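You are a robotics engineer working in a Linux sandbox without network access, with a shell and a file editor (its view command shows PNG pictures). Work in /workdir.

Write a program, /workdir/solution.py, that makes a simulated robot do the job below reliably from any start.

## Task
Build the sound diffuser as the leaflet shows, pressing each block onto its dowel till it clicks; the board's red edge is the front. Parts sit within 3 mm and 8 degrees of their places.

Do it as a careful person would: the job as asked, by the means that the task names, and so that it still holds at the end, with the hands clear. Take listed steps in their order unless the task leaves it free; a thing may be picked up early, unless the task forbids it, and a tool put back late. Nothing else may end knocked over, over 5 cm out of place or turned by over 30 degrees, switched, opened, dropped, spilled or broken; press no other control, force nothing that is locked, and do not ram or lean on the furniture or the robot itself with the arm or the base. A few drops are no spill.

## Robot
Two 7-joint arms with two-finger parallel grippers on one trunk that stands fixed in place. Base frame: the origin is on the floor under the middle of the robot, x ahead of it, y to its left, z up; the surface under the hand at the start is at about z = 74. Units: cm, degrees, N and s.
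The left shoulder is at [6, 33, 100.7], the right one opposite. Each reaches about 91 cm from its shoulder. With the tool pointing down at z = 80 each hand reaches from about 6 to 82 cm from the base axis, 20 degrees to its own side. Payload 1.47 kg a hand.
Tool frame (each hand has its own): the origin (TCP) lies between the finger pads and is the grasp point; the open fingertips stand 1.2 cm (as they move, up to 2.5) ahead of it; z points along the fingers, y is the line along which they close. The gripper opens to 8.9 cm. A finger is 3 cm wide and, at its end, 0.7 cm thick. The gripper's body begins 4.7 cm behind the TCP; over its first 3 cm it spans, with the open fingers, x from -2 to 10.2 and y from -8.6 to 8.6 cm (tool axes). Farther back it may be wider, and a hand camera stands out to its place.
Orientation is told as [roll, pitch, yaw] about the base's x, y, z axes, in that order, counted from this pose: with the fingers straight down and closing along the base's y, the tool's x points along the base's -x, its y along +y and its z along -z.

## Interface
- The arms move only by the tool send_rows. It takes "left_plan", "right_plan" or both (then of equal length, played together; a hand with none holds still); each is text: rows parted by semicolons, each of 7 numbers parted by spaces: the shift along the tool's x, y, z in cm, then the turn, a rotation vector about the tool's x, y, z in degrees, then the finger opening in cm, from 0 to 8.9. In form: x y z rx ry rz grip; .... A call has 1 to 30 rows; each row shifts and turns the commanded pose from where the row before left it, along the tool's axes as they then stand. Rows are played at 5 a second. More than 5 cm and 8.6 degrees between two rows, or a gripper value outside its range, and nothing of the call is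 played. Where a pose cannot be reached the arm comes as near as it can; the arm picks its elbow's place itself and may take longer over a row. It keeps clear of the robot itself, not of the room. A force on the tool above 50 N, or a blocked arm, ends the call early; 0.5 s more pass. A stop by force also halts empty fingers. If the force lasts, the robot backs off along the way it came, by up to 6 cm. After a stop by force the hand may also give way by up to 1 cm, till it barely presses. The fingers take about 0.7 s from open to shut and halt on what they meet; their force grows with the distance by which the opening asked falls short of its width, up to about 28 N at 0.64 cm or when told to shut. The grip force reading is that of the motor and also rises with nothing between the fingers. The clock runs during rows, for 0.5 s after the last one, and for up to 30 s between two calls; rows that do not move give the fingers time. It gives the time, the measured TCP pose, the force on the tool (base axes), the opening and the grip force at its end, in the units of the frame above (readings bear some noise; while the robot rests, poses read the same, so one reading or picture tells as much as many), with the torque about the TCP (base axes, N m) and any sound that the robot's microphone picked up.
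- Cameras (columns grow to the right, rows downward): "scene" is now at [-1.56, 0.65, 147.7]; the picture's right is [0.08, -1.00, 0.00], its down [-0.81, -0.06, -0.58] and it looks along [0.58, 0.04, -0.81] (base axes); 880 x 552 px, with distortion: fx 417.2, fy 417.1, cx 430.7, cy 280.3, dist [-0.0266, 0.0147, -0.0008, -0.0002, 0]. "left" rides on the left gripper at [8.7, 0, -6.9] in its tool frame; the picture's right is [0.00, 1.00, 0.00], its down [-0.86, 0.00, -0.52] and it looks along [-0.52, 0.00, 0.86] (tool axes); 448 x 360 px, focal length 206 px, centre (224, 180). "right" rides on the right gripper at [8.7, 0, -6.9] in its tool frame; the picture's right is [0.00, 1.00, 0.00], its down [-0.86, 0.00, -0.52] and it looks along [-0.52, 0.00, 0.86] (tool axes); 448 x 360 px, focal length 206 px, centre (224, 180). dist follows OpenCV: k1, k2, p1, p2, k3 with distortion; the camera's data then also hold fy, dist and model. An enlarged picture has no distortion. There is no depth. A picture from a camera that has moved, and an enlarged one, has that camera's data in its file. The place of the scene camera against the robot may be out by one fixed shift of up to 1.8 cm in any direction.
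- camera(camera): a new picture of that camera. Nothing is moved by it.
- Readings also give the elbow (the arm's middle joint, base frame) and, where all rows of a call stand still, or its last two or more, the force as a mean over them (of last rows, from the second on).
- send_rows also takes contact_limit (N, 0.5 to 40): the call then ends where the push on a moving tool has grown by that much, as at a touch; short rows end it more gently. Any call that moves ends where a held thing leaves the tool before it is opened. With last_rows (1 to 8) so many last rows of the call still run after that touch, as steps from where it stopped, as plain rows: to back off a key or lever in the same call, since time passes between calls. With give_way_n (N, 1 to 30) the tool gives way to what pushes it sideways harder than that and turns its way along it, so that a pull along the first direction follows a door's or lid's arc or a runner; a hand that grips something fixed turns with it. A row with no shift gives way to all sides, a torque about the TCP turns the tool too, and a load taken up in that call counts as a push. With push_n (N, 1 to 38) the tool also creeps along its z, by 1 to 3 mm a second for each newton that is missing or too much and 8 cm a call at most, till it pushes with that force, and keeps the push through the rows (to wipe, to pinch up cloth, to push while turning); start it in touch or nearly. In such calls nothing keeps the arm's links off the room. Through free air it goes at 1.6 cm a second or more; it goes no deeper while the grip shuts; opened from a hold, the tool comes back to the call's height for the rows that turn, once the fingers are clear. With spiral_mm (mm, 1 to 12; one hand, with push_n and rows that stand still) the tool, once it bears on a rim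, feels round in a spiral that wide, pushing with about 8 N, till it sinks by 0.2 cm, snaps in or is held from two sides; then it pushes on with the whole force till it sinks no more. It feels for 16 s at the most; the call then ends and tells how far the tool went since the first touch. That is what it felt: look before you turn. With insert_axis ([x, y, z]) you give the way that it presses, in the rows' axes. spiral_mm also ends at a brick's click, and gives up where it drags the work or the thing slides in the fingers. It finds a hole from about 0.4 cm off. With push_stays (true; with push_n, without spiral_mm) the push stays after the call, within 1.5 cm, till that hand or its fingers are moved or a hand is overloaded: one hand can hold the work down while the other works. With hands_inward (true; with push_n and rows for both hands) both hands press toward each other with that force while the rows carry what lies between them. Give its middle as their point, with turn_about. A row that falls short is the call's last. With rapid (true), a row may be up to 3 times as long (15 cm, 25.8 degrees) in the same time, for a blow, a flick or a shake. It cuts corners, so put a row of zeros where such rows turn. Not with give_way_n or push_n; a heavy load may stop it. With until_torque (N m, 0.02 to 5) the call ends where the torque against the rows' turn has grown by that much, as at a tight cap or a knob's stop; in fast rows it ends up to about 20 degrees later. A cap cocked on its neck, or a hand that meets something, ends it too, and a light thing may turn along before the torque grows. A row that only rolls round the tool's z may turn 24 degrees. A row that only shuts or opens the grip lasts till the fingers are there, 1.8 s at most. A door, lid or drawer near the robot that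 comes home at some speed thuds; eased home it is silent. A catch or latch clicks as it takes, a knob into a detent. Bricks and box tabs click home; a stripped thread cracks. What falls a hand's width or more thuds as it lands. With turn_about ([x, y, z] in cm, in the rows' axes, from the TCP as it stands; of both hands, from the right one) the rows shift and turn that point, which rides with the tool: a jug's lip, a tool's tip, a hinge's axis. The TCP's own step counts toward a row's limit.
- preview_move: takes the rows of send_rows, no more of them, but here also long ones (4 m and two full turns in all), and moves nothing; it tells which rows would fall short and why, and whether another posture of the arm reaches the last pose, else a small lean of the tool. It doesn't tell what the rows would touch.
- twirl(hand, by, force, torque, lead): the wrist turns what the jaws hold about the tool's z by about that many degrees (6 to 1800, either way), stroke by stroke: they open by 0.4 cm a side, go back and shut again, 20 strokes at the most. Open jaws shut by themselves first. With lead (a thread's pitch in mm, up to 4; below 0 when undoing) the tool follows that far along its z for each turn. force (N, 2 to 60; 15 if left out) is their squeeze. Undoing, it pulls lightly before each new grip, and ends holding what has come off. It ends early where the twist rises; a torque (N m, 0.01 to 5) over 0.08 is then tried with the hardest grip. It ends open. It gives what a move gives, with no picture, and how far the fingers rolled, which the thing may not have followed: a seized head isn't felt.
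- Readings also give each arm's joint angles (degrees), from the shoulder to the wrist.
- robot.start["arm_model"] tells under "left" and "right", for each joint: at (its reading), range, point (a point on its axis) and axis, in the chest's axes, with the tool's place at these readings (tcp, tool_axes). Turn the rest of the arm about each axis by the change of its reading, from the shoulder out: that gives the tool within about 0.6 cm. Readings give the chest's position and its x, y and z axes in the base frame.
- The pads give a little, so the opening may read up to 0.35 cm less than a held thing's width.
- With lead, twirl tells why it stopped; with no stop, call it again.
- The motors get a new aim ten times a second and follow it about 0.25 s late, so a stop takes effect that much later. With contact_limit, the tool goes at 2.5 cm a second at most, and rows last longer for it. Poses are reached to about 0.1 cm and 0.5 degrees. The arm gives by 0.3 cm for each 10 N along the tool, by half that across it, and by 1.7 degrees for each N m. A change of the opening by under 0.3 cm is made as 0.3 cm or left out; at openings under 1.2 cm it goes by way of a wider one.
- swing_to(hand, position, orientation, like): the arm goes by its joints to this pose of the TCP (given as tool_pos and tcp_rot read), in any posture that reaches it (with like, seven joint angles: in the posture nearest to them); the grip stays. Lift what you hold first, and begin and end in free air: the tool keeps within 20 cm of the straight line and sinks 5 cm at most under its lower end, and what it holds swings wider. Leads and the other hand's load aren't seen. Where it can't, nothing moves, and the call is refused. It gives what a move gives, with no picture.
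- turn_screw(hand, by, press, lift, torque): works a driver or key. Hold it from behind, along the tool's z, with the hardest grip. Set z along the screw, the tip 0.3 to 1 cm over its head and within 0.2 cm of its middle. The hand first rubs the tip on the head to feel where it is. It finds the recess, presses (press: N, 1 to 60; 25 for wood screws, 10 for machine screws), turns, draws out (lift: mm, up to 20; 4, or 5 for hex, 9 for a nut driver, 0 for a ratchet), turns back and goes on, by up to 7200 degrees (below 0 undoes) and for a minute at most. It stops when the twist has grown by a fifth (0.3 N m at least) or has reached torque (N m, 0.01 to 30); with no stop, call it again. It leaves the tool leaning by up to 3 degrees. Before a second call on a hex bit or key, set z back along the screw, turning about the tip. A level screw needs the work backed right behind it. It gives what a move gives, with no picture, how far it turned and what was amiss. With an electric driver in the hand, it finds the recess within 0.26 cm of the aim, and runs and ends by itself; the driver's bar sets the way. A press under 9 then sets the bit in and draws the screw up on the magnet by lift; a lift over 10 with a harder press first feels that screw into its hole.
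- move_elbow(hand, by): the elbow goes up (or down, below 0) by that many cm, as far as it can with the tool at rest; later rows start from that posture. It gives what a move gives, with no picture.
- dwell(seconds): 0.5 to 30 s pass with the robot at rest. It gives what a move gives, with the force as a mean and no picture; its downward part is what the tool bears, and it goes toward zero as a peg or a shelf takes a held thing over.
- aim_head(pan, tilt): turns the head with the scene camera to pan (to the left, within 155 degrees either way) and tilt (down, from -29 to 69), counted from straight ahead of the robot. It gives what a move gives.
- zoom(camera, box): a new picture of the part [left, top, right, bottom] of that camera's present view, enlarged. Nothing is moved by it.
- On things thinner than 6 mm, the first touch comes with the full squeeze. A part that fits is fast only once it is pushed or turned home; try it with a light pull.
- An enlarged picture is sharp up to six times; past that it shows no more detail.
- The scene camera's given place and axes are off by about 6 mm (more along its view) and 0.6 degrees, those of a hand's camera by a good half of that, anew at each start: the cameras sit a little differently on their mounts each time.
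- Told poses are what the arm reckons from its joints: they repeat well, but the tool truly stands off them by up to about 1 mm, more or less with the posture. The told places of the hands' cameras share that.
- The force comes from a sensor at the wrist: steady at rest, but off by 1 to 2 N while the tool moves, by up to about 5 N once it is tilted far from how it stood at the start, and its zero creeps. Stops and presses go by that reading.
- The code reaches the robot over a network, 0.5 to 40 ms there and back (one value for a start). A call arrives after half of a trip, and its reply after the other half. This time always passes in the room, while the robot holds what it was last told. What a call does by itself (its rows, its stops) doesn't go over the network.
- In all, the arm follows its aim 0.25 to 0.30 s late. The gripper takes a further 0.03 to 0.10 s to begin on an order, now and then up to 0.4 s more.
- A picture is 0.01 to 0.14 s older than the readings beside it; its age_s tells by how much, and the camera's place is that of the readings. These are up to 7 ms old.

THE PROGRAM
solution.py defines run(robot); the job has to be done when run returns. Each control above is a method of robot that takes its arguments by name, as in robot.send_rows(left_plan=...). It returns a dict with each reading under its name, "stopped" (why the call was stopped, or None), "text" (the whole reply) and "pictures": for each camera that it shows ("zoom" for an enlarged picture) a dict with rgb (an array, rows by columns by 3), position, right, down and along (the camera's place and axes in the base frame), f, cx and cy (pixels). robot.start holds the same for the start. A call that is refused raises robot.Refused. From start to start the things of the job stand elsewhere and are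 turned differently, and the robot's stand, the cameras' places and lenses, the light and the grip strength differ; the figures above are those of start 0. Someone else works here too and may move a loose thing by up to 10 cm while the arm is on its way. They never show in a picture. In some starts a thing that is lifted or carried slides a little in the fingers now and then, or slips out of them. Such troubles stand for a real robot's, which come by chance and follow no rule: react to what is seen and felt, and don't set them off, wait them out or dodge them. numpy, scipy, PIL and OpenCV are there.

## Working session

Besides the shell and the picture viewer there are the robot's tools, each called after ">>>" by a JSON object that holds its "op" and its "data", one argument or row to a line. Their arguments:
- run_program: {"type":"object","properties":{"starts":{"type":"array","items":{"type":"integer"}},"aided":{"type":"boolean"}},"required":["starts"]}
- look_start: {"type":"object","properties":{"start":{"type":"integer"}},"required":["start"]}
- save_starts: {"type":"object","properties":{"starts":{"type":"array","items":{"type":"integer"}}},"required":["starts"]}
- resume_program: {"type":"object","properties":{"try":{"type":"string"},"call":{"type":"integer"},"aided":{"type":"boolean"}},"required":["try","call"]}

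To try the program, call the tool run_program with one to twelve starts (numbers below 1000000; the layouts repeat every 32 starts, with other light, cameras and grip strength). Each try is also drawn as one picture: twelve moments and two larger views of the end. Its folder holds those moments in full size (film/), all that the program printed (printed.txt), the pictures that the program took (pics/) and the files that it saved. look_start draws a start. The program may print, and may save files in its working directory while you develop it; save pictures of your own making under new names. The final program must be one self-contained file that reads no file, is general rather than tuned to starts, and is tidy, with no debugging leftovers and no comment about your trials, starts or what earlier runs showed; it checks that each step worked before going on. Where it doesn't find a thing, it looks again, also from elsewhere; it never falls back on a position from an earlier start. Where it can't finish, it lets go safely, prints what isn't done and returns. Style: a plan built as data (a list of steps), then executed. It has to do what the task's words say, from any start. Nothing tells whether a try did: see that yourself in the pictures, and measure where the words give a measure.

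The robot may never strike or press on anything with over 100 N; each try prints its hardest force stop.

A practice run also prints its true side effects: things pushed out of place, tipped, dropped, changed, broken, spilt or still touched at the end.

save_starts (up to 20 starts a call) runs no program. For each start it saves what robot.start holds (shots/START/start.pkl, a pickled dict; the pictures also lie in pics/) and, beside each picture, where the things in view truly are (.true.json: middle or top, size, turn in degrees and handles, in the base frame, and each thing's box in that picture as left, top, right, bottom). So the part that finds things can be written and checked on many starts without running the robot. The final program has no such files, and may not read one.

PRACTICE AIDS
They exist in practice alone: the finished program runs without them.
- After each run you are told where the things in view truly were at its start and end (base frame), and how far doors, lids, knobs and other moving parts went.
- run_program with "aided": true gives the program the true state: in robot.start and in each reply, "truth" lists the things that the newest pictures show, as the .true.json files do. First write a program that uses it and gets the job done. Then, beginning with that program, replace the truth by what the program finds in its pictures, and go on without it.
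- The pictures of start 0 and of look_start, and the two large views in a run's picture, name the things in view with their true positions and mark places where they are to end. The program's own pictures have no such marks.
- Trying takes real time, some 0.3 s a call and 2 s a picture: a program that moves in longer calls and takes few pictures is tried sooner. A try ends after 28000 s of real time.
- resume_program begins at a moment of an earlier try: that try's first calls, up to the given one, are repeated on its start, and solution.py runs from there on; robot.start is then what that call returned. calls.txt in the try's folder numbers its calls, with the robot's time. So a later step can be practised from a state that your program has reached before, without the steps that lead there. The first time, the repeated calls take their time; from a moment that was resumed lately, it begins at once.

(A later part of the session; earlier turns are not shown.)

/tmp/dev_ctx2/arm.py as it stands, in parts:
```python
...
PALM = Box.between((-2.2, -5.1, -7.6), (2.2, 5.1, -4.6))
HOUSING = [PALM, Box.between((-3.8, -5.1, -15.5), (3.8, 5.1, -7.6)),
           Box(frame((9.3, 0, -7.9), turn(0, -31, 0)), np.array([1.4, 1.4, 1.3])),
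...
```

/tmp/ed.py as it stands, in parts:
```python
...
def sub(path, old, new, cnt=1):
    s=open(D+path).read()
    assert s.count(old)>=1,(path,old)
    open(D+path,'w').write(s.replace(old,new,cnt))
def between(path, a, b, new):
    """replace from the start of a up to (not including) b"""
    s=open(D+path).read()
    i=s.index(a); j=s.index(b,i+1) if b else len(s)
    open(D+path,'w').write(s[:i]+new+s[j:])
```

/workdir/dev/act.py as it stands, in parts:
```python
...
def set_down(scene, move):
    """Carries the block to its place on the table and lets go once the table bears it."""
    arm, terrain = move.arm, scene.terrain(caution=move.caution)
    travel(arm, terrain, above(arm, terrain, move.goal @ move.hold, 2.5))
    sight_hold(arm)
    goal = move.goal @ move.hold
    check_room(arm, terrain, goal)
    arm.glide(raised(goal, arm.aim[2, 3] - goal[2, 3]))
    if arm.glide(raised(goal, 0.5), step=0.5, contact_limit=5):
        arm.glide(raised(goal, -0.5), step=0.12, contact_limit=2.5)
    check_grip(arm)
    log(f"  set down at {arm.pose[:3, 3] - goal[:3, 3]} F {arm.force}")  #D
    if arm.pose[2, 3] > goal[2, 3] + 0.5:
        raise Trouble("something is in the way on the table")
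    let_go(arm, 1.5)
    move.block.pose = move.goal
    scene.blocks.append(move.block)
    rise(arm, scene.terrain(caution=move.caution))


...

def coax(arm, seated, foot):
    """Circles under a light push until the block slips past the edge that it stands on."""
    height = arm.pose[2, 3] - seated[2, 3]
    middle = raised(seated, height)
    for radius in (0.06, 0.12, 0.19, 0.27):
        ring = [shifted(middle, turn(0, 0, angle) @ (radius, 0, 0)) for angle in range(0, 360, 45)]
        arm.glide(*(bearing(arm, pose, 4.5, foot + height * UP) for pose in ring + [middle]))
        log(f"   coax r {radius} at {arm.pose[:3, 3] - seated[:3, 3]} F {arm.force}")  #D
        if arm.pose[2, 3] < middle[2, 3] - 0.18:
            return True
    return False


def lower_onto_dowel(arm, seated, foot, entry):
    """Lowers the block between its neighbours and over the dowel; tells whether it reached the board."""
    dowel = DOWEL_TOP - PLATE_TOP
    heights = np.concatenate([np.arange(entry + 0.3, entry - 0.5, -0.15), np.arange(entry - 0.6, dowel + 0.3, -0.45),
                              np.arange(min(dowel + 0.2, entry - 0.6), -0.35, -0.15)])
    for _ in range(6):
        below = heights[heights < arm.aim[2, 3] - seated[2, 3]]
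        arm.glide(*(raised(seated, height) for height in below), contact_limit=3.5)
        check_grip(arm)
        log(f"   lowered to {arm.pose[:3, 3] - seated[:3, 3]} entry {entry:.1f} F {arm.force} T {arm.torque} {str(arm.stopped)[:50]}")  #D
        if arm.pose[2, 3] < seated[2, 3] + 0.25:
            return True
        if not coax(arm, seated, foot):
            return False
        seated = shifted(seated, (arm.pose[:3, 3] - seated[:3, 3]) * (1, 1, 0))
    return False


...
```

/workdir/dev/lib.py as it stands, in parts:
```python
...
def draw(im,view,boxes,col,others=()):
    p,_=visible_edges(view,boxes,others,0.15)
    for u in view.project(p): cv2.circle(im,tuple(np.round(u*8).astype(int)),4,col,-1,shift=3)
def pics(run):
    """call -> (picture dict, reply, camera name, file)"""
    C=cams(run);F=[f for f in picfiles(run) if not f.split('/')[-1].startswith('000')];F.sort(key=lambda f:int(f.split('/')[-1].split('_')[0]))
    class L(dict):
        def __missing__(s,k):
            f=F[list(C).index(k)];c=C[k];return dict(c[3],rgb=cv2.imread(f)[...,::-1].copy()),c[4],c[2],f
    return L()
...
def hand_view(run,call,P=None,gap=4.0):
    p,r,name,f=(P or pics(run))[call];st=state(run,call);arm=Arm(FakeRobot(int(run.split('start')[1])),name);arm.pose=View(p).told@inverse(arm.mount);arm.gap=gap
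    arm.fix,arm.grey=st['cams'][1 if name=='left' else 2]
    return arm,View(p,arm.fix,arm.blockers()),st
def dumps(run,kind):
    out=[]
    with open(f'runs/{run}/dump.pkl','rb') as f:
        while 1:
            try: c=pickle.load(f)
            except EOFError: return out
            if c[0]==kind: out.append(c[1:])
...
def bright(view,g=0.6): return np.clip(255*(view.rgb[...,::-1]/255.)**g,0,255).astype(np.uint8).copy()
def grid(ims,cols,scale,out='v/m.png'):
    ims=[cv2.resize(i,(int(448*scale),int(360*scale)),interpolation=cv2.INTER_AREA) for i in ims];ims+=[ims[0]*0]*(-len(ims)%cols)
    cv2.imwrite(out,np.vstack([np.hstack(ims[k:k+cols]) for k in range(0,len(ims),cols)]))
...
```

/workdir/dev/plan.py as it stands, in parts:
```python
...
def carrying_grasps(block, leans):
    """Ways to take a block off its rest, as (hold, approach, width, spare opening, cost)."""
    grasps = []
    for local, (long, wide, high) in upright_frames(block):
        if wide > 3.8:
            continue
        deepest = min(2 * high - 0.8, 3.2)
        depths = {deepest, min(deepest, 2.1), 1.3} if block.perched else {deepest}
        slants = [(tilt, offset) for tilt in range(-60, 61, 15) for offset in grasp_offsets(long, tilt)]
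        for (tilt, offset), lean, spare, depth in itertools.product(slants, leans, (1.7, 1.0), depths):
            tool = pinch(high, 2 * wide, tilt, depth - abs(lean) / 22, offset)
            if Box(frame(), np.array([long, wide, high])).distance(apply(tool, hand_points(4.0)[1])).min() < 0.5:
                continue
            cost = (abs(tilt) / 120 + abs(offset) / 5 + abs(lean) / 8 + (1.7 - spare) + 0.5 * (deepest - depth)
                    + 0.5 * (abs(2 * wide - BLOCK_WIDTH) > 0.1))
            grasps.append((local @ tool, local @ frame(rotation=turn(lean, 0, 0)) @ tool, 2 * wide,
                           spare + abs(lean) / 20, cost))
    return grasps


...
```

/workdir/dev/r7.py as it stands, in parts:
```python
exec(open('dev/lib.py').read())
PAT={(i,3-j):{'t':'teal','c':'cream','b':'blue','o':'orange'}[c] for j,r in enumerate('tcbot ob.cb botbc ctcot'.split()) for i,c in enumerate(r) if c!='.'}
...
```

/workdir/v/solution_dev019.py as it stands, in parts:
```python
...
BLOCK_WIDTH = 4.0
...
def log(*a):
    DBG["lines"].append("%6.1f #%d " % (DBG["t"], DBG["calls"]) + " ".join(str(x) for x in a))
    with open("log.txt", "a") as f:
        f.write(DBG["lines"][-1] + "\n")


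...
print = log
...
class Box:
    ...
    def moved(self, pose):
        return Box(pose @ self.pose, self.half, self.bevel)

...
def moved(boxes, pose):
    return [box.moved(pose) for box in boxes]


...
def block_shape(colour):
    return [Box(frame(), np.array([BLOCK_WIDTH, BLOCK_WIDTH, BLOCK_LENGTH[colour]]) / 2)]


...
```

```bash
cd /workdir && cat dev/sum.py && python dev/sum.py 019_start20 | cut -c1-220
```

```text
import sys,re,numpy as np
def nums(s): return [float(x) for x in re.findall(r'-?\d+\.?\d*',s)]
for run in sys.argv[1:]:
    print('##',run);cur=None
    for l in open(f'runs/{run}/log.txt'):
        b=l[7:].split(' ',1)[1].strip();call=l[7:].split(' ')[0]
        if b.startswith('MOVE'):
            if cur:print(cur)
            w=b.split();cur=f"{call} {w[1][0]} {w[2][0]} {w[3][:3]} {b.split('tilt ')[1].split()[0]}:"
        elif cur is None: continue
        elif b.startswith('sight hold'):
            n=nums(b);cur+=f" H{n[0]:.1f}({n[2]:.2f},{n[4]:.2f},{n[6]:.1f})"
        elif b.startswith('sight board'): cur+=f" B{nums(b)[0]:.1f}"
        elif b.startswith('lowered'): n=nums(b);cur+=f" L{n[2]:.2f}/{n[3]}"
        elif b.startswith('coax'): cur+=" c"
        elif b.startswith('set down'): cur+=f" D{nums(b)[2]:.2f}"
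        elif b.startswith('push') and b.endswith('clicks 1'): cur+=f" P{nums(b)[0]:.0f}"
        elif b.startswith('!!') and 'snap' not in b: cur+=' '+b[:90]
        elif b.startswith('Trouble'): cur+=' T:'+b.split("': ")[-1][:45]
    print(cur)
## 019_start20
#85 l c ins 24/24: H1.0(0.00,-0.07,-0.1) B0.8 H1.0(-0.02,-0.02,-0.0) B0.7 L0.30/1.2 c c c c H1.0(0.00,0.03,0.0) B0.8 H1.0(0.01,-0.01,-0.0) B0.8 L1.14/1.2 c L0.33/1.2 c c c c H1.0(-0.00,0.02,-0.0) B0.8 H1.0(-0.00,-0.05,0.
#164 l c ins 24/24: H1.0(0.03,-0.00,-0.1) B0.7 H1.0(0.02,0.00,-0.0) B0.7 L1.11/1.2 c L0.30/1.2 c c c c H1.0(0.00,0.00,-0.1) B0.7 H1.0(0.02,-0.00,-0.0) B0.8 L1.12/1.2 c c L0.29/1.2 c c c c H1.0(-0.00,-0.02,0.0) B0.7 H1.0(
#248 l c ins 24/24: H1.0(0.04,0.07,-0.0) B0.8 H1.0(0.03,0.02,-0.1) B0.8 L1.08/1.2 c L0.24/1.2 P10
#282 l c ins 12/12: H1.0(0.01,0.04,0.1) B0.7 H1.0(0.02,0.00,0.1) B0.7 L1.08/1.2 c L0.26/1.2 c c c c H1.0(-0.00,-0.04,0.0) B0.7 H1.0(0.00,-0.00,0.0) B0.7 L0.31/1.2 c c c c H1.0(-0.00,0.00,0.0) B0.7 H1.0(0.01,0.02,0.1) B0.
#359 l c ins 12/12: H1.0(-0.02,-0.08,-0.0) B0.7 H1.0(0.00,0.04,0.1) B0.7 L0.29/1.2 c c c c H1.0(-0.00,-0.00,0.1) B0.7 H1.0(0.00,-0.03,0.1) B0.7 L0.32/1.2 c c c c H1.0(0.00,0.02,0.1) B0.7 H1.0(0.00,-0.02,0.1) B0.7 L1.19/1
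#437 r c ins 0/-0: H1.0(0.01,0.04,-0.2) B0.6 H1.0(0.01,-0.03,-0.0) B0.7 L0.99/1.2 c L0.15/1.2 P20
#479 l c ins 0/-0: H1.0(0.00,-0.01,0.1) B0.8 H1.0(0.00,0.00,0.1) B0.8 L1.10/1.2 c L0.23/1.2 P24
#522 l c ins 0/-0: H1.0(-0.01,-0.07,0.1) B0.7 H1.0(0.00,0.05,0.1) B0.8 L1.00/1.2 c L0.16/1.2 P12
#561 l c ins 0/-0: H1.0(-0.01,-0.07,0.1) B0.8 H1.0(0.01,0.04,-0.0) B0.7 L1.06/2.5 c L0.27/2.5 c c c c H1.0(-0.00,-0.04,0.0) B0.7 H1.0(0.01,0.03,-0.1) B0.7 L1.02/2.5 c L0.24/2.5 P20
#623 r o sta -30/60: H1.0(0.05,-0.05,0.1) D0.22
#642 r o ins 12/12: !! withdrew True H1.0(0.01,-0.06,-0.1) B0.7 H1.0(0.01,-0.04,0.1) B0.6 L0.98/2.5 c L0.19/2.5 P16
#684 l o sta -30/60: H1.0(0.05,-0.03,0.2) D0.07
#705 r o ins 12/12: H1.0(0.06,-0.02,0.1) B0.8 H1.0(0.05,0.04,0.1) B0.8 L0.12/5.0 P24
#748 r o sta -15/75: H1.0(0.17,-0.09,-0.1) D0.61 T:something is in the way on the table. H1.0(0.01,-0.03,0.1) H1.0(-0.00,-0.03,-0.1) D0.09
#780 r o sta -30/60: H1.0(0.08,-0.08,0.3) D0.16
#798 r o ins 0/-0: H1.0(0.02,-0.03,0.2) B0.8 H1.0(0.04,-0.03,0.3) B0.8 L0.09/2.5 P20
#838 r o lay 15/15: H1.0(0.05,-0.01,-0.2) D0.06
#853 r o sta -30/60: H1.0(0.08,-0.06,0.2) D0.21
#870 r o ins 0/0: H1.0(0.02,-0.08,0.0) B0.6 H1.0(0.03,-0.06,0.0) B0.7 L0.97/2.5 c L0.16/2.5 P10
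#912 l t sta 45/-45: H1.0(0.03,0.08,-0.0) D-0.11
#930 l t ins 24/24: H1.0(-0.06,-0.03,-0.2) B0.8 H1.0(-0.01,0.01,0.1) B0.8 L0.81/5.0 c L0.03/5.0 P24
#973 l t sta -30/60: H1.0(0.10,0.15,0.1) D-0.02
#989 l t ins 12/12: H1.0(-0.17,0.24,0.4) B0.8 H1.0(-0.00,-0.04,-0.0) B0.8 L0.68/5.0 c L-0.06/5.0 P20
#1033 l t sta -15/75: H1.0(-0.12,0.10,0.1) D-0.20
#1050 l t ins 0/-0: H1.0(-0.20,0.13,-0.2) B0.7 H1.0(-0.00,-0.03,0.0) B0.7 L4.74/7.5 c L0.83/7.5 c L-0.01/7.5 P20
#1097 l t sta 45/-45: H1.0(0.06,0.10,0.0) D-0.12
#1113 l t ins 0/-0: H1.0(-0.05,0.04,-0.3) B0.8 H1.0(-0.03,0.02,-0.2) B0.8 L4.89/5.0 c L1.01/5.0 c L0.11/5.0 P16
#1155 l t lay 0/0: H1.0(-0.04,0.02,-0.2) D-0.10
#1170 l t sta -30/60: H1.0(0.08,0.00,0.2) D0.05
#1190 l t ins 0/-0: H1.0(-0.13,0.15,0.1) B0.7 H1.0(0.01,-0.03,0.2) B0.7 L4.91/5.0 c L0.90/5.0 c L0.04/5.0 P10
#1227 r b sta -30/60: H1.0(0.03,-0.07,0.6) D0.08
#1244 r b ins 24/24: H1.0(0.07,-0.04,-0.2) B0.7 H1.0(0.02,-0.07,0.0) B0.8 L0.08/7.5 P20
#1286 r b sta 45/-45: H1.0(-0.04,-0.04,0.0) D-0.01
#1302 r b ins 12/12: H1.0(0.02,-0.08,0.1) B0.8 H1.0(-0.01,-0.04,-0.1) B0.8 L0.05/10.0 P16
#1341 l b sta 60/-30: H1.0(0.01,0.03,0.1) D-0.03
#1361 r b ins 0/0: H1.0(0.03,-0.04,0.0) B0.8 H1.0(-0.00,-0.03,-0.0) B0.8 L0.03/10.0 P24
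#1403 r b sta -15/75: H1.0(-0.06,-0.05,0.1) D0.01
#1420 r b ins 0/-0: H1.0(0.04,-0.07,0.2) B0.7 H1.0(0.02,-0.01,-0.0) B0.7 L0.10/7.5 P12
#1461 r b lay 15/15: H1.0(-0.01,-0.08,0.4) D0.17
#1477 r b sta 45/-45: H1.0(-0.06,-0.06,0.0) D0.01
#1495 r b ins 0/-0: H1.0(0.04,-0.04,0.2) B0.7 H1.0(0.04,-0.03,0.1) B0.7 L-0.03/10.0 P16
```

```bash
cd /workdir && cat > dev/s2.py <<'EOF'
import sys,re,glob,numpy as np
def nums(s): return [float(x) for x in re.findall(r'-?\d+\.?\d*',s)]
L=[];rows=[]
for f in sorted(glob.glob(f'runs/{sys.argv[1]}/log.txt')):
    cur=None;prev=None
    for l in open(f):
        b=l[7:].split(' ',1)[1].strip()
        if b.startswith('lowered'): L.append(nums(b)[2])
        if b.startswith('Trouble') and 'with' in b[:14]: print(f.split('/')[1],l[7:].split(' ')[0],b.split("': ")[-1][:80])
h,e=np.histogram([x for x in L if x<1.5],np.arange(-.3,1.5,.1))
print(dict(zip(np.round(e,1).tolist(),h.tolist())))
EOF
python dev/s2.py '019*'; python dev/s2.py '017*' | tail -1; sed -n '/#85 /,/#164 /p' runs/019_start20/log.txt | cut -c1-170 | head -50
```

```text
019_start11 #291 the cream block does not go onto its dowel.
019_start11 #319 the left arm did not arrive (stopped (left hand): the held thing left the tool; 
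019_start11 #372 the cream block is not where it was.
019_start11 #388 the left arm did not arrive (stopped (left hand): the held thing left the tool; 
019_start11 #537 the cream block is not where it was.
019_start11 #601 something is in the way on the table.
019_start11 #800 something is in the way on the table.
019_start11 #844 the left arm did not arrive (stopped (left hand): the held thing left the tool; 
019_start11 #1103 the left arm did not arrive (stopped (left hand): the held thing left the tool; 
019_start11 #1166 something is in the way on the table.
019_start11 #1562 the blue block's hole is at its other end.
019_start20 #148 the cream block does not go onto its dowel.
019_start20 #232 the cream block does not go onto its dowel.
019_start20 #343 the cream block does not go onto its dowel.
019_start20 #420 the cream block does not go onto its dowel.
019_start20 #763 something is in the way on the table.
019_start21 #130 the fingers missed the cream block.
019_start21 #866 the blue block's hole is at its other end.
019_start3 #292 the cream block does not go onto its dowel.
019_start3 #379 the cream block does not go onto its dowel.
019_start3 #464 the cream block does not go onto its dowel.
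019_start3 #654 the fingers missed the orange block.
019_start3 #998 something is in the way on the table.
019_start4 #372 the cream block does not go onto its dowel.
019_start4 #456 the cream block does not go onto its dowel.
019_start4 #1036 the left arm did not arrive (stopped (left hand): the held thing left the tool; 
019_start4 #1223 the blue block's hole is at its other end.
019_start5 #212 the cream block does not go onto its dowel.
019_start5 #300 the cream block does not go onto its dowel.
019_start5 #883 the left arm did not arrive (stopped (left hand): the held thing left the tool; 
019_start5 #987 something is in the way on the table.
019_start5 #1149 the blue block's hole is at its other end.
019_start6 #142 the cream block does not go onto its dowel.
019_start6 #261 the cream block does not go onto its dowel.
019_start7 #180 the left arm did not arrive (stopped (left hand): the held thing left the tool; 
019_start7 #938 the right arm did not arrive (stopped (right hand): the held thing left the tool
{-0.3: 0, -0.2: 1, -0.1: 23, 0.0: 66, 0.1: 36, 0.2: 57, 0.3: 25, 0.4: 1, 0.5: 2, 0.6: 4, 0.7: 10, 0.8: 26, 0.9: 23, 1.0: 23, 1.1: 24, 1.2: 11, 1.3: 6}
{-0.3: 7, -0.2: 40, -0.1: 42, 0.0: 57, 0.1: 18, 0.2: 4, 0.3: 0, 0.4: 2, 0.5: 4, 0.6: 14, 0.7: 30, 0.8: 30, 0.9: 27, 1.0: 10, 1.1: 5, 1.2: 1, 1.3: 1}
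  81.7 #85 MOVE left cream insert from [39.89 10.71 75.25] to [76.54  1.88 77.05] tilt 24/24 cost 3.0 open 5.7 cert 1.0
  92.2 #88   sight block share 1.00 n 29 moved [-0.25  0.24 -0.01] 0.1
  92.2 #88    hole cream end 1 contrast 0.5 w 3
 107.2 #98   sight hold share 1.0 n 0 moved [ 0.   -0.03 -0.07] [-0.  -0.1 -0. ] down [-0.41 -0.    0.91]
 107.2 #98   sight board share 0.81 n 185 moved [-0.01 -0.1  -0.08] 0.01
 111.4 #103   sight hold share 1.0 n 0 moved [-0.02 -0.01 -0.02] [ 0.01 -0.03 -0.01] down [-0.41 -0.    0.91]
 111.4 #103   sight board share 0.74 n 153 moved [ 0.    0.02 -0.04] 0.08
 115.9 #106    lowered to [0.01 0.02 0.3 ] entry 1.2 F [0.4 0.2 0.2] T [0.01 0.01 0.  ] stopped in row 11 (left hand): the force on the to
 118.2 #107    coax r 0.06 at [0.02 0.   0.29] F [-0.1  1.2  4.7]
 120.6 #108    coax r 0.12 at [0.03 0.   0.29] F [-0.4  1.1  5. ]
 123.0 #109    coax r 0.19 at [0.01 0.   0.29] F [1.2 0.  4.2]
 125.4 #110    coax r 0.27 at [ 0.02 -0.07  0.3 ] F [ 1.1 -0.2  4.5]
 127.8 #114   sight hold share 1.0 n 0 moved [ 0.   -0.    0.03] [0.   0.02 0.  ] down [-0.41  0.    0.91]
 127.8 #114   sight board share 0.77 n 163 moved [ 0.08  0.06 -0.02] 0.01
 130.8 #119   sight hold share 1.0 n 0 moved [ 0.01  0.   -0.01] [-0.   -0.01  0.  ] down [-0.41  0.    0.91]
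 130.8 #119   sight board share 0.79 n 166 moved [ 0.02  0.02 -0.  ] 0.03
 134.5 #122    lowered to [0.05 0.01 1.14] entry 1.2 F [ 0.4  1.2 -0.2] T [ 0.    0.01 -0.01] stopped in row 7 (left hand): the force on the too
 136.8 #123    coax r 0.06 at [-0.16  0.03  0.62] F [1.2 0.7 0.4]
 138.3 #124    lowered to [-0.01  0.01  0.33] entry 1.2 F [1.3 0.2 0.5] T [0.02 0.02 0.01] stopped in row 5 (left hand): the force on the too
 140.7 #125    coax r 0.06 at [-0.01 -0.02  0.32] F [0.2 0.9 5. ]
 143.1 #126    coax r 0.12 at [-0.01 -0.02  0.32] F [0.1 1.1 5.3]
 145.5 #127    coax r 0.19 at [-0.03  0.    0.32] F [0.3 1.4 5.2]
 147.8 #128    coax r 0.27 at [-0.01 -0.09  0.3 ] F [0.8 0.2 5. ]
 150.0 #132   sight hold share 1.0 n 0 moved [-0.    0.    0.02] [ 0.   -0.01  0.  ] down [-0.41  0.    0.91]
 150.0 #132   sight board share 0.76 n 160 moved [0.28 0.17 0.01] 0.32
 153.1 #137   sight hold share 1.0 n 0 moved [-0.   -0.01 -0.05] [ 0.    0.04 -0.  ] down [-0.41  0.    0.91]
 153.1 #137   sight board share 0.69 n 142 moved [ 0.05 -0.01 -0.  ] 0.04
 156.7 #140    lowered to [0.04 0.   1.17] entry 1.2 F [0.6 0.8 0.4] T [-0.02  0.05 -0.02] stopped in row 7 (left hand): the force on the too
 159.1 #141    coax r 0.06 at [0.01 0.03 1.16] F [2.  1.  4.6]
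 161.5 #142    coax r 0.12 at [-0.21 -0.01  0.66] F [ 0.6  0.1 -0.4]
 163.3 #143    lowered to [-0.04 -0.06  0.33] entry 1.2 F [0.2 0.3 0.4] T [0.   0.01 0.01] stopped in row 6 (left hand): the force on the too
 165.7 #144    coax r 0.06 at [-0.07 -0.01  0.32] F [-0.1  0.1  5. ]
 168.0 #145    coax r 0.12 at [-0.04 -0.03  0.32] F [ 0.4 -0.4  4.5]
 170.4 #146    coax r 0.19 at [-0.07 -0.03  0.32] F [ 0.9 -0.4  4.5]
 172.8 #147    coax r 0.27 at [-0.05 -0.06  0.31] F [0.2 0.6 5.4]
 173.9 #148 Trouble with 'press a cream block on in column 1, row 1 from the front': the cream block does not go onto its dowel.
 175.7 #151   sight hold share 1.0 n 0 moved [ 0.01  0.   -0.  ] [ 0.01  0.03 -0.  ] down [-0.41  0.    0.91]
 179.4 #154   sight hold share 1.0 n 0 moved [ 0.02 -0.    0.06] [ 0.01 -0.04 -0.01] down [-0.41 -0.    0.91]
 183.6 #157   set down at [ 0.02 -0.03  0.01] F [1.  0.  0.1]
 189.4 #161 checkpoint 0
 189.4 #164   track board share 0.84 moved [0.27 0.37]
```

```bash
cd /workdir && python dev/sum.py 019_start{6,11,20,3,21,4,5,7} > v/s.txt; grep "in the way" v/s.txt | cut -c1-200; echo; grep -o " [a-z]* [a-z-]*/[-0-9]*: H[^ ]* D[-0-9.]*" v/s.txt | head -0; python - <<'EOF'
import re,collections,numpy as np
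D=collections.defaultdict(list)
for l in open('v/s.txt'):
    m=re.match(r'#\d+ (\w) (\w) (sta|lay) (-?\d+)/(-?\d+):.*? D(-?[\d.]+)',l)
    if m: D[m[2],m[3],m[4],m[5]].append(float(m[6]))
for k in sorted(D): print(k,len(D[k]),np.round(np.percentile(D[k],[0,50,100]),2))
EOF
grep -E " L0\.[456]" v/s.txt | sed 's/H1.0//g' | cut -c1-200 | head -20
```

```text
#585 l c lay -24/60: H0.0(0.00,0.00,0.0) D0.70 T:something is in the way on the table. H1.0(-0.49,0.37,-0.2) H0.0(0.00,0.00,0.0) D0.21
#784 r o sta -15/75: H1.0(0.17,-0.04,-0.2) D0.60 T:something is in the way on the table. H1.0(-0.01,-0.03,-0.0) H1.0(-0.01,0.03,0.0) D-0.01
#1151 l t sta -30/60: H0.0(0.00,0.00,0.0) D1.16 T:something is in the way on the table. H0.0(0.00,0.00,0.0) H0.0(0.00,0.00,0.0) D1.13 T:Trouble aside something is in the way on the 
#748 r o sta -15/75: H1.0(0.17,-0.09,-0.1) D0.61 T:something is in the way on the table. H1.0(0.01,-0.03,0.1) H1.0(-0.00,-0.03,-0.1) D0.09
#984 r t lay 19/15: H1.0(0.01,0.11,-27.0) D1.27 T:something is in the way on the table. H0.0(0.00,0.00,0.0) H0.0(0.00,0.00,0.0) D1.21 T:Trouble aside something is in the way on the 
#972 l t sta 60/-30: H1.0(-1.96,1.55,-1.6) D0.53 T:something is in the way on the table. H1.0(-0.01,-0.01,-0.0) H1.0(0.02,0.03,-0.1) D0.46

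('b', 'lay', '-26', '-15') 1 [0.03 0.03 0.03]
('b', 'lay', '-30', '60') 4 [-0.14 -0.12 -0.09]
('b', 'lay', '0', '0') 2 [-0.07 -0.03  0.01]
('b', 'lay', '15', '15') 1 [0.17 0.17 0.17]
('b', 'lay', '26', '15') 1 [0.2 0.2 0.2]
('b', 'sta', '-15', '75') 10 [-0.1  -0.07  0.02]
('b', 'sta', '-30', '60') 12 [-0.15 -0.02  0.08]
('b', 'sta', '30', '-60') 3 [-0.04 -0.02  0.05]
('b', 'sta', '45', '-45') 13 [-0.53  0.01  0.07]
('b', 'sta', '60', '-30') 6 [-0.3  -0.04  0.03]
('c', 'lay', '-24', '60') 1 [0.7 0.7 0.7]
('c', 'lay', '30', '30') 1 [-0.02 -0.02 -0.02]
('c', 'sta', '-15', '75') 1 [0.15 0.15 0.15]
('c', 'sta', '13', '-30') 1 [0.27 0.27 0.27]
('c', 'sta', '60', '-30') 1 [-0.1 -0.1 -0.1]
('o', 'lay', '-15', '-15') 1 [0.02 0.02 0.02]
('o', 'lay', '0', '0') 1 [-0.03 -0.03 -0.03]
('o', 'lay', '15', '15') 2 [0.02 0.04 0.06]
('o', 'sta', '-15', '75') 9 [0.37 0.46 0.61]
('o', 'sta', '-30', '60') 15 [-0.07  0.09  0.22]
('o', 'sta', '60', '-30') 9 [-0.07 -0.03  0.25]
('t', 'lay', '0', '0') 2 [-0.1  -0.04  0.03]
('t', 'lay', '15', '15') 2 [-0.21 -0.14 -0.07]
('t', 'lay', '19', '15') 1 [1.27 1.27 1.27]
('t', 'sta', '-15', '75') 5 [-0.2  -0.05 -0.04]
('t', 'sta', '-30', '60') 26 [-0.18 -0.02  1.16]
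('t', 'sta', '45', '-45') 6 [-0.12 -0.06  0.  ]
('t', 'sta', '60', '-30') 5 [-0.19 -0.05  0.53]
#989 l t ins 12/12: (-0.17,0.24,0.4) B0.8 (-0.00,-0.04,-0.0) B0.8 L0.68/5.0 c L-0.06/5.0 P20
#181 l c ins 0/0: (0.04,0.14,-0.1) B0.8 (0.02,-0.05,-0.1) B0.8 L1.02/2.5 c c L0.50/2.5 c L0.20/2.5 P10
#717 r o ins 0/-0: (0.01,0.08,-0.1) B0.7 (0.01,0.03,0.1) B0.8 L0.48/5.0 c c L0.04/5.0 P12
#887 r b ins 0/-0: (0.04,0.07,-0.2) B0.6 (0.06,0.12,0.9) B0.6 L0.65/7.5 c L-0.10/7.5 P20
#944 r b ins 0/-0: (0.05,0.13,0.2) B0.6 (0.03,-0.02,0.1) B0.6 L0.66/10.0 c L0.03/10.0 P20
#124 r c ins 0/-0: (-0.03,-0.13,-0.1) B0.7 (-0.02,0.01,0.0) B0.8 L1.04/1.2 c L0.29/1.2 c c c c (-0.01,0.02,-0.0) B0.7 (0.01,0.02,-0.1) B0.7 L0.62/1.2 c L0.24/1.2 P12
#909 l t ins 12/12: (0.01,0.29,-0.0) B0.8 (0.02,0.01,0.1) B0.8 L1.17/5.0 c c L0.60/5.0 c L0.32/5.0 c c c c (-0.01,0.21,0.1) B0.8 (-0.01,0.00,0.1) B0.8 L0.10/5.0 P20
```

```bash
cd /workdir && for s in 6 11 20 3 21 4 5 7; do grep -A7 "orange stand.*tilt -15/75" runs/019_start$s/log.txt | grep -E "MOVE|hold|set down" | cut -c1-170; done; grep -A7 "cream stand.*tilt -15/75" runs/019_start11/log.txt | cut -c1-170;  sed -n '745,765p' runs/019_start20/calls.txt | cut -c1-200
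```

```text
 659.1 #550 MOVE right orange stand from [ 64.55 -40.45  76.  ] to [ 61.5 -49.   76.5] tilt -15/75 cost 2.8 open 5.7 cert 6.0
 675.8 #561   sight hold share 1.0 n 0 moved [-0.05 -0.01 -0.02] [ 0.    0.05 -0.03] down [-0.97 -0.    0.26]
 679.4 #564   set down at [-0.   -0.01  0.37] F [-0.1  2.1 -0.2]
 681.5 #566 MOVE right orange insert from [ 61.5 -49.   76.5] to [ 66.01 -14.07  78.39] tilt 0/0 cost 1.3 open 5.7 cert 9.0
1043.6 #784 MOVE right orange stand from [ 64.5  -22.99  76.  ] to [51.   6.5 76.5] tilt -15/75 cost 4.7 open 5.7 cert 2.0
1063.0 #798   sight hold share 1.0 n 0 moved [ 0.17  0.09 -0.04] [ 0.04 -0.17  0.03] down [-0.97 -0.    0.26]
1065.9 #800   set down at [-0.02 -0.04  0.6 ] F [ 0.7 -0.3 -0.2]
1067.8 #803   sight hold share 1.0 n 0 moved [-0.01  0.02 -0.03] [ 0.04 -0.04 -0.02] down [-0.97 -0.    0.26]
1073.3 #806   sight hold share 1.0 n 0 moved [-0.01 -0.04  0.03] [-0.01  0.01 -0.03] down [ 0.26 -0.    0.97]
 944.2 #748 MOVE right orange stand from [ 67.4  -43.25  76.  ] to [ 55.5 -41.5  76.5] tilt -15/75 cost 3.9 open 5.7 cert 3.0
 966.7 #761   sight hold share 1.0 n 0 moved [ 0.17  0.02 -0.09] [ 0.01 -0.09 -0.03] down [-0.97 -0.    0.26]
 969.6 #763   set down at [0.04 0.06 0.61] F [-0.2 -1.3  1.5]
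 971.4 #766   sight hold share 1.0 n 0 moved [ 0.01 -0.   -0.03] [ 0.01  0.06 -0.02] down [-0.97 -0.    0.26]
 979.0 #770   sight hold share 1.0 n 0 moved [-0.   -0.09 -0.03] [-0.02 -0.07 -0.04] down [ 0.26 -0.    0.97]
 333.8 #300 MOVE left orange stand from [ 48.09 -23.36  76.  ] to [43.5 56.  76.5] tilt -15/75 cost 5.1 open 5.7 cert 0.0
 358.0 #314   sight hold share 1.0 n 0 moved [ 0.08  0.02 -0.07] [0.01 0.22 0.  ] down [-0.97  0.    0.26]
 361.4 #317   set down at [-0.   -0.04  0.5 ] F [-1.1  1.1  0. ]
 363.7 #319 MOVE left orange insert from [43.5 56.  76.5] to [54.3   3.89 78.25] tilt 0/-0 cost 1.5 open 5.7 cert 3.0
 414.2 #361 MOVE left orange stand from [ 54.06 -13.11  76.  ] to [43.5 56.  76.5] tilt -15/75 cost 4.6 open 5.7 cert 1.0
 438.0 #375   sight hold share 1.0 n 0 moved [ 0.07  0.   -0.04] [0.03 0.15 0.02] down [-0.97  0.    0.26]
 441.6 #378   set down at [ 0.01 -0.03  0.5 ] F [-0.8  1.2  0.6]
 443.9 #380 MOVE left orange insert from [43.5 56.  76.5] to [49.72  7.21 78.3 ] tilt 0/-0 cost 2.0 open 5.7 cert 4.0
 495.6 #422 MOVE right orange stand from [ 47.96 -36.47  76.  ] to [57.  -8.5 76.5] tilt -15/75 cost 5.2 open 5.7 cert 2.0
 515.2 #434   sight hold share 1.0 n 0 moved [0.01 0.03 0.07] [ 0.    0.51 -0.  ] down [-0.97 -0.    0.26]
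 518.6 #437   set down at [-0.02  0.    0.46] F [ 0.  -0.4  1.2]
 520.7 #439 MOVE left orange insert from [57.  -8.5 76.5] to [43.05 -2.34 78.28] tilt 0/-0 cost 1.6 open 5.7 cert 5.0
 877.1 #694 MOVE right orange stand from [ 58.6  -26.23  76.  ] to [ 45.  -58.   76.5] tilt -15/75 cost 6.5 open 5.0 cert 1.0
 903.6 #710   sight hold share 1.0 n 0 moved [ 0.    0.05 -0.04] [ 0.02  0.11 -0.  ] down [-0.97 -0.    0.26]
 907.2 #713   set down at [ 0.   -0.02  0.43] F [ 0.8 -1.  -1.3]
 909.3 #715 MOVE right orange insert from [ 45.  -58.   76.5] to [ 55.49 -14.17  78.29] tilt 0/-0 cost 1.5 open 5.7 cert 4.0
 725.9 #593 MOVE right orange stand from [ 63.04 -45.95  76.  ] to [ 61.5 -32.5  76.5] tilt -15/75 cost 5.5 open 5.7 cert 2.0
 745.2 #606   sight hold share 1.0 n 0 moved [ 0.09 -0.07  0.01] [-0.03  0.22 -0.03] down [-0.97 -0.    0.26]
 749.4 #609   set down at [0.02 0.   0.41] F [-1.6  0.8  2. ]
 751.5 #611 MOVE right orange insert from [ 61.5 -32.5  76.5] to [56.97 -6.46 78.21] tilt 0/0 cost 1.5 open 5.7 cert 5.0
 681.7 #562 MOVE right orange stand from [ 63.56 -46.54  76.  ] to [43.5 -4.  76.5] tilt -15/75 cost 6.8 open 5.0 cert 2.0
 700.0 #575   sight hold share 1.0 n 0 moved [ 0.   -0.01 -0.03] [0.01 0.09 0.  ] down [-0.97 -0.    0.26]
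 702.9 #577   set down at [-0.01  0.04  0.46] F [-0.2 -0.1  0. ]
 705.0 #579 MOVE left orange insert from [43.5 -4.  76.5] to [ 53.51 -12.67  78.18] tilt 0/0 cost 1.5 open 5.7 cert 5.0
 836.7 #622 MOVE left cream stand from [52.17 68.62 76.  ] to [42.   62.   75.25] tilt -15/75 cost 4.5 open 5.7 cert 6.0
 840.6 #625   sight block share 0.78 n 25 moved [ 0.4   0.74 -0.02] 2.0
 840.6 #625    hole cream end 1 contrast 0.6 w 3
 854.3 #634   sight hold share 1.0 n 0 moved [-0.3  -0.03  0.27] [ 0.    0.37 -0.  ] down [-0.97  0.    0.26]
 858.3 #637   set down at [ 0.05 -0.04  0.15] F [0.3 0.2 0.4]
 860.2 #639 MOVE left cream insert from [42.   62.   75.25] to [63.39 17.74 76.95] tilt 0/-0 cost 2.5 open 5.7 cert 9.0
 869.7 #645   sight block share 1.00 n 32 moved [ 0.03  0.06 -0.01] 0.1
 869.7 #645    hole cream end 1 contrast 0.6 w 3
745 944.2 s zoom
746 944.3 s zoom
747 947.2 s send_rows
748 949.9 s swing_to
749 949.9 s zoom
750 950.7 s send_rows
751 954.5 s send_rows
752 956.2 s send_rows
753 957.6 s send_rows
754 958.3 s send_rows
755 959.4 s swing_to
756 962.6 s swing_to
757 965.8 s swing_to
758 966.7 s swing_to
759 966.7 s zoom
760 967.7 s send_rows
761 969.6 s send_rows
762 970.4 s send_rows
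763 971.4 s dwell
764 971.4 s zoom
765 974.7 s swing_to
```

```bash
cd /workdir && cat > dev/h8.py <<'EOF'
exec(open('dev/lib.py').read())
ims=[]
for run,lo,hi in (('019_start11',585,606),('019_start11',1151,1172),('019_start3',984,1005),('019_start5',972,990)):
    P=pics(run)
    for call,colour,name,pose,gap,exp,held,downs in dumps(run,'hold'):
        if lo<=call<=hi:
            arm,view,st=hand_view(run,call,P,gap);im=bright(view)
            draw(im,view,moved(block_shape(colour),pose@exp),(0,0,255));draw(im,view,moved(block_shape(colour),pose@held),(0,255,0))
            cv2.putText(im,f'{run[4:]} {call} gap {gap}',(5,25),0,.7,(0,255,255),2);ims.append(im)
grid(ims,4,.8)
EOF
python dev/h8.py; sed -n '/^def slides/,/^def spot_b/p' dev/find.py | head -90; grep -n "^def \|^class " dev/find.py dev/vis.py
```

```text
def slides(downs):
    """How a block may have slid down between the fingers: as a shift and turn about the pads, and the way down."""
    yield np.zeros(3), 0, downs[0]
    for down, distance in itertools.product(downs, (0.6, 1.2, 1.8, 2.4, 3.0)):
        yield distance * down, 0, down
    for angle, distance in itertools.product((-26, -13, 13, 26), (0, 1, 2)):
        yield distance * downs[0], angle, downs[0]


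def fit_held(view, painted, colour, tool, expected, downs):
    """A held block's pose in the tool's frame; downs are the ways in which its weight has pulled it there."""
    half, pads = block_shape(colour)[0].half - SHADED_RIM, frame((0, 0, 1.2))
    uv = np.array(list(itertools.product(range(3, view.width, 5), range(3, view.height, 5))))
    uv = uv[first_hits(view.blockers, view.eye, view.rays(uv)) == np.inf]
    rays, painted, rated = view.rays(uv), painted[uv[:, 1], uv[:, 0]], []
    for shift, angle, down in slides(downs):
        start = pads @ frame(shift, turn(0, angle, 0)) @ inverse(pads) @ expected
        axes = turn(0, np.degrees(np.arctan2(down[0], down[2])), 0)
        play = 1 + 1.5 * np.linalg.norm(shift) + 0.2 * abs(angle)

        def pose(x, start=start, axes=axes):
            return nudged(start, np.concatenate([axes @ x[:3], x[3:]]))

        x, share, count = fit_edges([(view, [Box(frame(), half)], ())], lambda x: [(view.pose, tool @ pose(x))],
                                    (0.1 * play, 0.1, 0.3, 0.5, 1.2 * play, 0.5), (0.45, 0.3, 0.2, 0.12, 0.1), 0.35)
        inner, outer, ring = (hits(tool @ pose(x), half + more, view.eye, rays) < np.inf for more in (-0.1, 0.1, 0.7))
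        ring &= ~outer
        cover = painted[inner].sum() / max(inner.sum(), 1) - 0.5 * painted[ring].sum() / max(ring.sum(), 1)
        distance, turned = apart(pose(x), expected)
        if share > 0.5 and count > 15:
            rated.append((share + cover - 0.06 * distance - 0.025 * turned, pose(x)))
    return max(rated, key=lambda fit: fit[0])[1] if rated else expected


def find_leaflet(view, masks):
    """The leaflet's four corners in the view, clockwise from its top left, or None."""
    best, found = 0.0, None
    for pixels in patches(opened(closed(masks["paper"], 5), 3), 1500)[:8]:
        hull = cv2.convexHull(pixels.astype(np.float32))
        corners = four_corners(hull)
        inside = np.zeros(masks["paper"].shape, np.uint8)
        fill(inside, corners, 1)
        printed = min(masks[colour][inside > 0].mean() for colour in ("teal", "blue"))
        if printed > best and cv2.contourArea(hull) > 0.85 * inside.sum():
            best, found = printed, corners
    return found if best > 0.004 else None


def four_corners(hull):
    corners = cv2.approxPolyN(hull.astype(np.float32), 4, ensure_convex=True).reshape(4, 2)
    offset = corners - corners.mean(0)
    return corners[np.argsort(np.arctan2(offset[:, 1], offset[:, 0]))].astype(np.float32)


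def straightened(image, corners, width, height):
    goal = np.float32([(0, 0), (width, 0), (width, height), (0, height)])
    return cv2.warpPerspective(image, cv2.getPerspectiveTransform(corners, goal), (width, height))


def read_pattern(view, grey, corners):
    """The colour of each cell in the leaflet's view from above, or None if it is not read surely."""
    page = straightened(log_colour(view) - grey.astype(np.float32), corners, 800, 600)
    page -= np.median(page[page[..., 0] > np.percentile(page[..., 0], 60)], 0)
    ink = opened(closed(page[..., 0] < -0.35, 3), 7)
    ink[:300], ink[:, :400] = False, False
    for pixels in patches(ink, 8000):
        hull = cv2.convexHull(pixels.astype(np.float32))
        plan = straightened(page, four_corners(hull), int(20 * BOARD_HALF[0]), int(20 * BOARD_HALF[1]))
        if np.median(plan[-12:-4, 20:-20, 1]) < 0.6:
            continue
        pattern = {}
        for cell in CELLS:
            x, y = (10 * (np.array(BOARD_HALF) + cell_xy(cell) * (1, -1))).astype(int)
            _, u, v = np.median(plan[y - 12:y + 12, x - 12:x + 12], (0, 1))
            name = min(PRINTED, key=lambda k: np.hypot(u - PRINTED[k][0], v - PRINTED[k][1]))
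            if name != "wood":
                pattern[cell] = name
        return pattern
    return None


dev/find.py:8:def log_colour(view):
dev/find.py:14:def table_colour(view):
dev/find.py:23:def paint_masks(view, grey):
dev/find.py:37:def outline(view, boxes):
dev/find.py:42:def fill(image, polygon, value):
dev/find.py:46:def silhouettes(view, boxes, grow=0.0):
dev/find.py:53:def on_plane(view, uv, z):
dev/find.py:59:def patches(mask, least):
dev/find.py:66:def opened(mask, size):
dev/find.py:70:def closed(mask, size):
dev/find.py:74:def fit_board(views, pose, placed, spread, reaches, others=(), tries=1):
dev/find.py:78:def board_template(eye, pose, placed, cell):
dev/find.py:93:def spot_board(view, masks, placed, near=(60.0, 0.0), radius=40.0, cell=0.5):
dev/find.py:112:def block_guesses(view, colour, votes, pixels):
dev/find.py:138:def spot_blocks(view, masks, known, colours=tuple(BLOCK_LENGTH)):
dev/find.py:177:def stray_places(view, mask):
dev/find.py:187:def stray_middle(sights, place):
dev/find.py:200:def fit_stray(sights, colour, middle, known, heights, chance):
dev/find.py:238:def hole_contrast(view, block, end, others):
dev/find.py:258:def judge_hole(view, block, others, weight):
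dev/find.py:268:def paint_cover(view, masks, block, others):
dev/find.py:279:def slides(downs):
dev/find.py:288:def fit_held(view, painted, colour, tool, expected, downs):
dev/find.py:313:def find_leaflet(view, masks):
dev/find.py:327:def four_corners(hull):
dev/find.py:333:def straightened(image, corners, width, height):
dev/find.py:338:def read_pattern(view, grey, corners):
dev/vis.py:3:class View:
dev/vis.py:55:def sample(image, uv):
dev/vis.py:64:def edge_marks(half, spacing):
dev/vis.py:77:def visible_edges(view, boxes, others, spacing):
dev/vis.py:98:def find_edges(view, points, ways, reach, spacing):
dev/vis.py:121:def fit_edges(sightings, model, spread, reaches, spacing=0.6, start=0.0):
dev/vis.py:167:def fit_widely(sightings, model, spread, reaches, tries):
dev/vis.py:176:def fit_body(views, boxes, pose, spread, reaches, others=(), tries=1):
```

View /workdir/v/m.png

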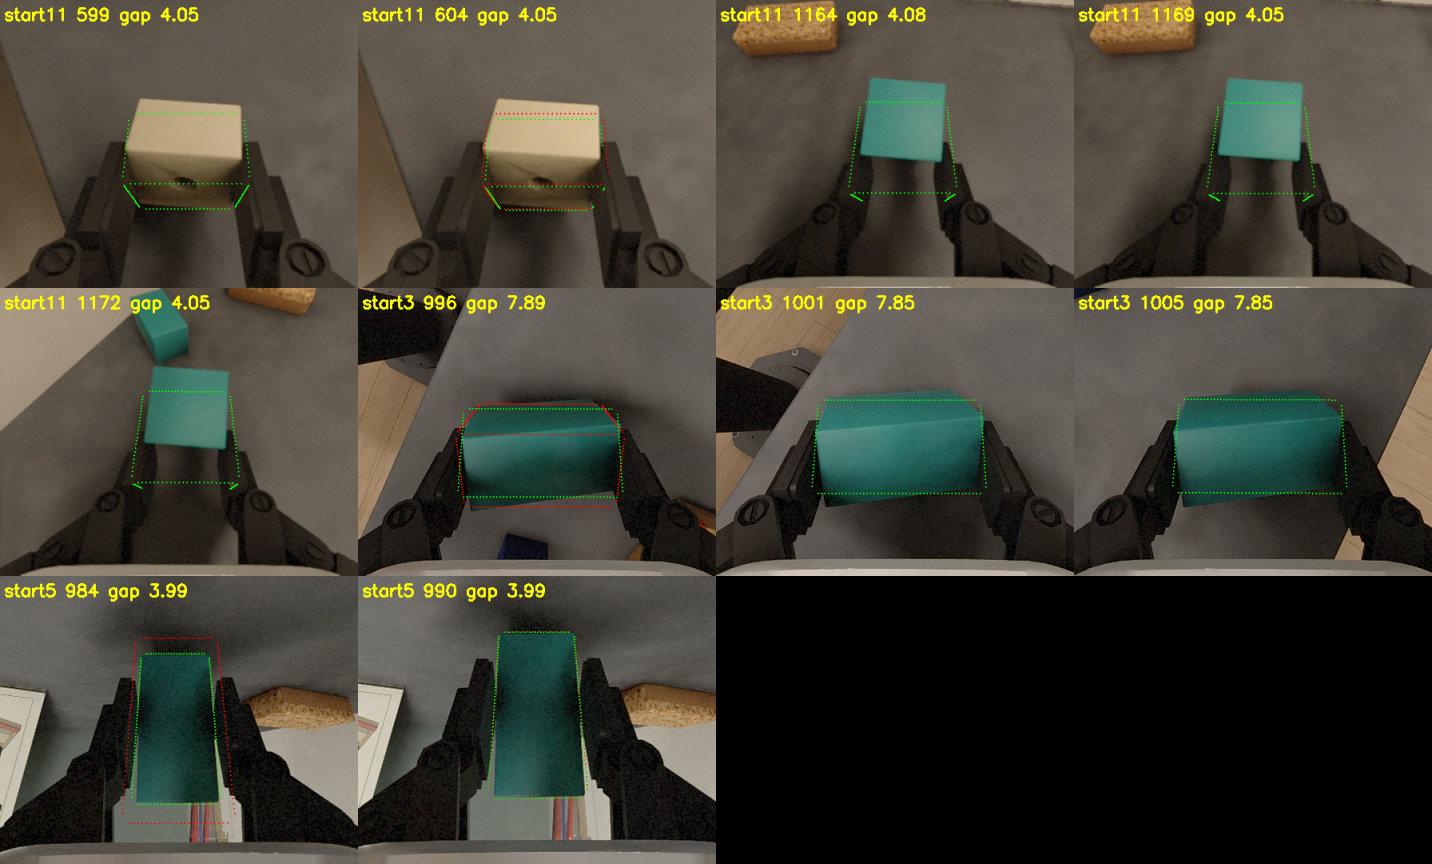

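```bash
cd /workdir && cat > /tmp/e.py <<'EOF'
exec(open('dev/ed.py').read())
sub('arm.py','Box.between((-3.8, -5.1, -15.5), (3.8, 5.1, -7.6))','Box.between((-5.4, -5.1, -15.5), (3.8, 5.1, -7.6))')
sub('plan.py','+ 0.5 * (abs(2 * wide - BLOCK_WIDTH) > 0.1))','+ 0.45 * abs(2 * wide - BLOCK_WIDTH))')
sub('act.py','if arm.pose[2, 3] > goal[2, 3] + 0.5:','if arm.pose[2, 3] > goal[2, 3] + 1.3:')
sub('act.py','def coax(arm, seated, foot):','def coax(arm, seated, foot, radii):')
sub('act.py','for radius in (0.06, 0.12, 0.19, 0.27):','for radius in radii:')
sub('act.py','''        if arm.pose[2, 3] < seated[2, 3] + 0.25:
            return True
        if not coax(arm, seated, foot):
            return False
''','''        height = arm.pose[2, 3] - seated[2, 3]
        if height < 0.42:
            return True
        nearly_down = height < 0.6
        if not coax(arm, seated, foot, (0.06, 0.12) if nearly_down else (0.06, 0.12, 0.19, 0.27)):
            return nearly_down
''')
EOF
python /tmp/e.py; (timeout 400 python dev/t8.py 0 1 2 3 4 5 6 7 8 9 10 11 > v/o1.txt 2>&1 &) ; timeout 400 python dev/t8.py flip 0 3 6 11 > v/o2.txt 2>&1; sleep 75; python - <<'EOF'
import re
for f in ('v/o1.txt','v/o2.txt'):
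    for l in open(f): print(l[:18],'moves',len(re.findall('[lr][ISL]',l)),'odd',re.findall('[~#]|FAIL',l), 'tilted inserts',re.findall(r'I(-?[34]5)',l))
EOF
```

```text
0 15s worst 2 c:lI moves 34 odd [] tilted inserts []
1 12s worst 1 c:lI moves 31 odd [] tilted inserts []
2 23s worst 4 c:lI moves 37 odd [] tilted inserts []
3 16s worst 2 c:lI moves 36 odd [] tilted inserts []
4 24s worst 3 c:rI moves 37 odd [] tilted inserts []
5 18s worst 2 c:lI moves 35 odd [] tilted inserts []
6 15s worst 2 c:rI moves 34 odd [] tilted inserts ['-35', '45', '35', '35']
7 18s worst 3 c:rI moves 36 odd [] tilted inserts []
8 24s worst 3 c:lI moves 37 odd [] tilted inserts []
0 22s worst 3 c:lI moves 39 odd [] tilted inserts []
3 28s worst 3 c:lI moves 43 odd [] tilted inserts []
6 30s worst 3 c:rI moves 42 odd [] tilted inserts ['-35', '45', '35', '35']
11 31s worst 3 c:l moves 42 odd [] tilted inserts ['35', '45']
```

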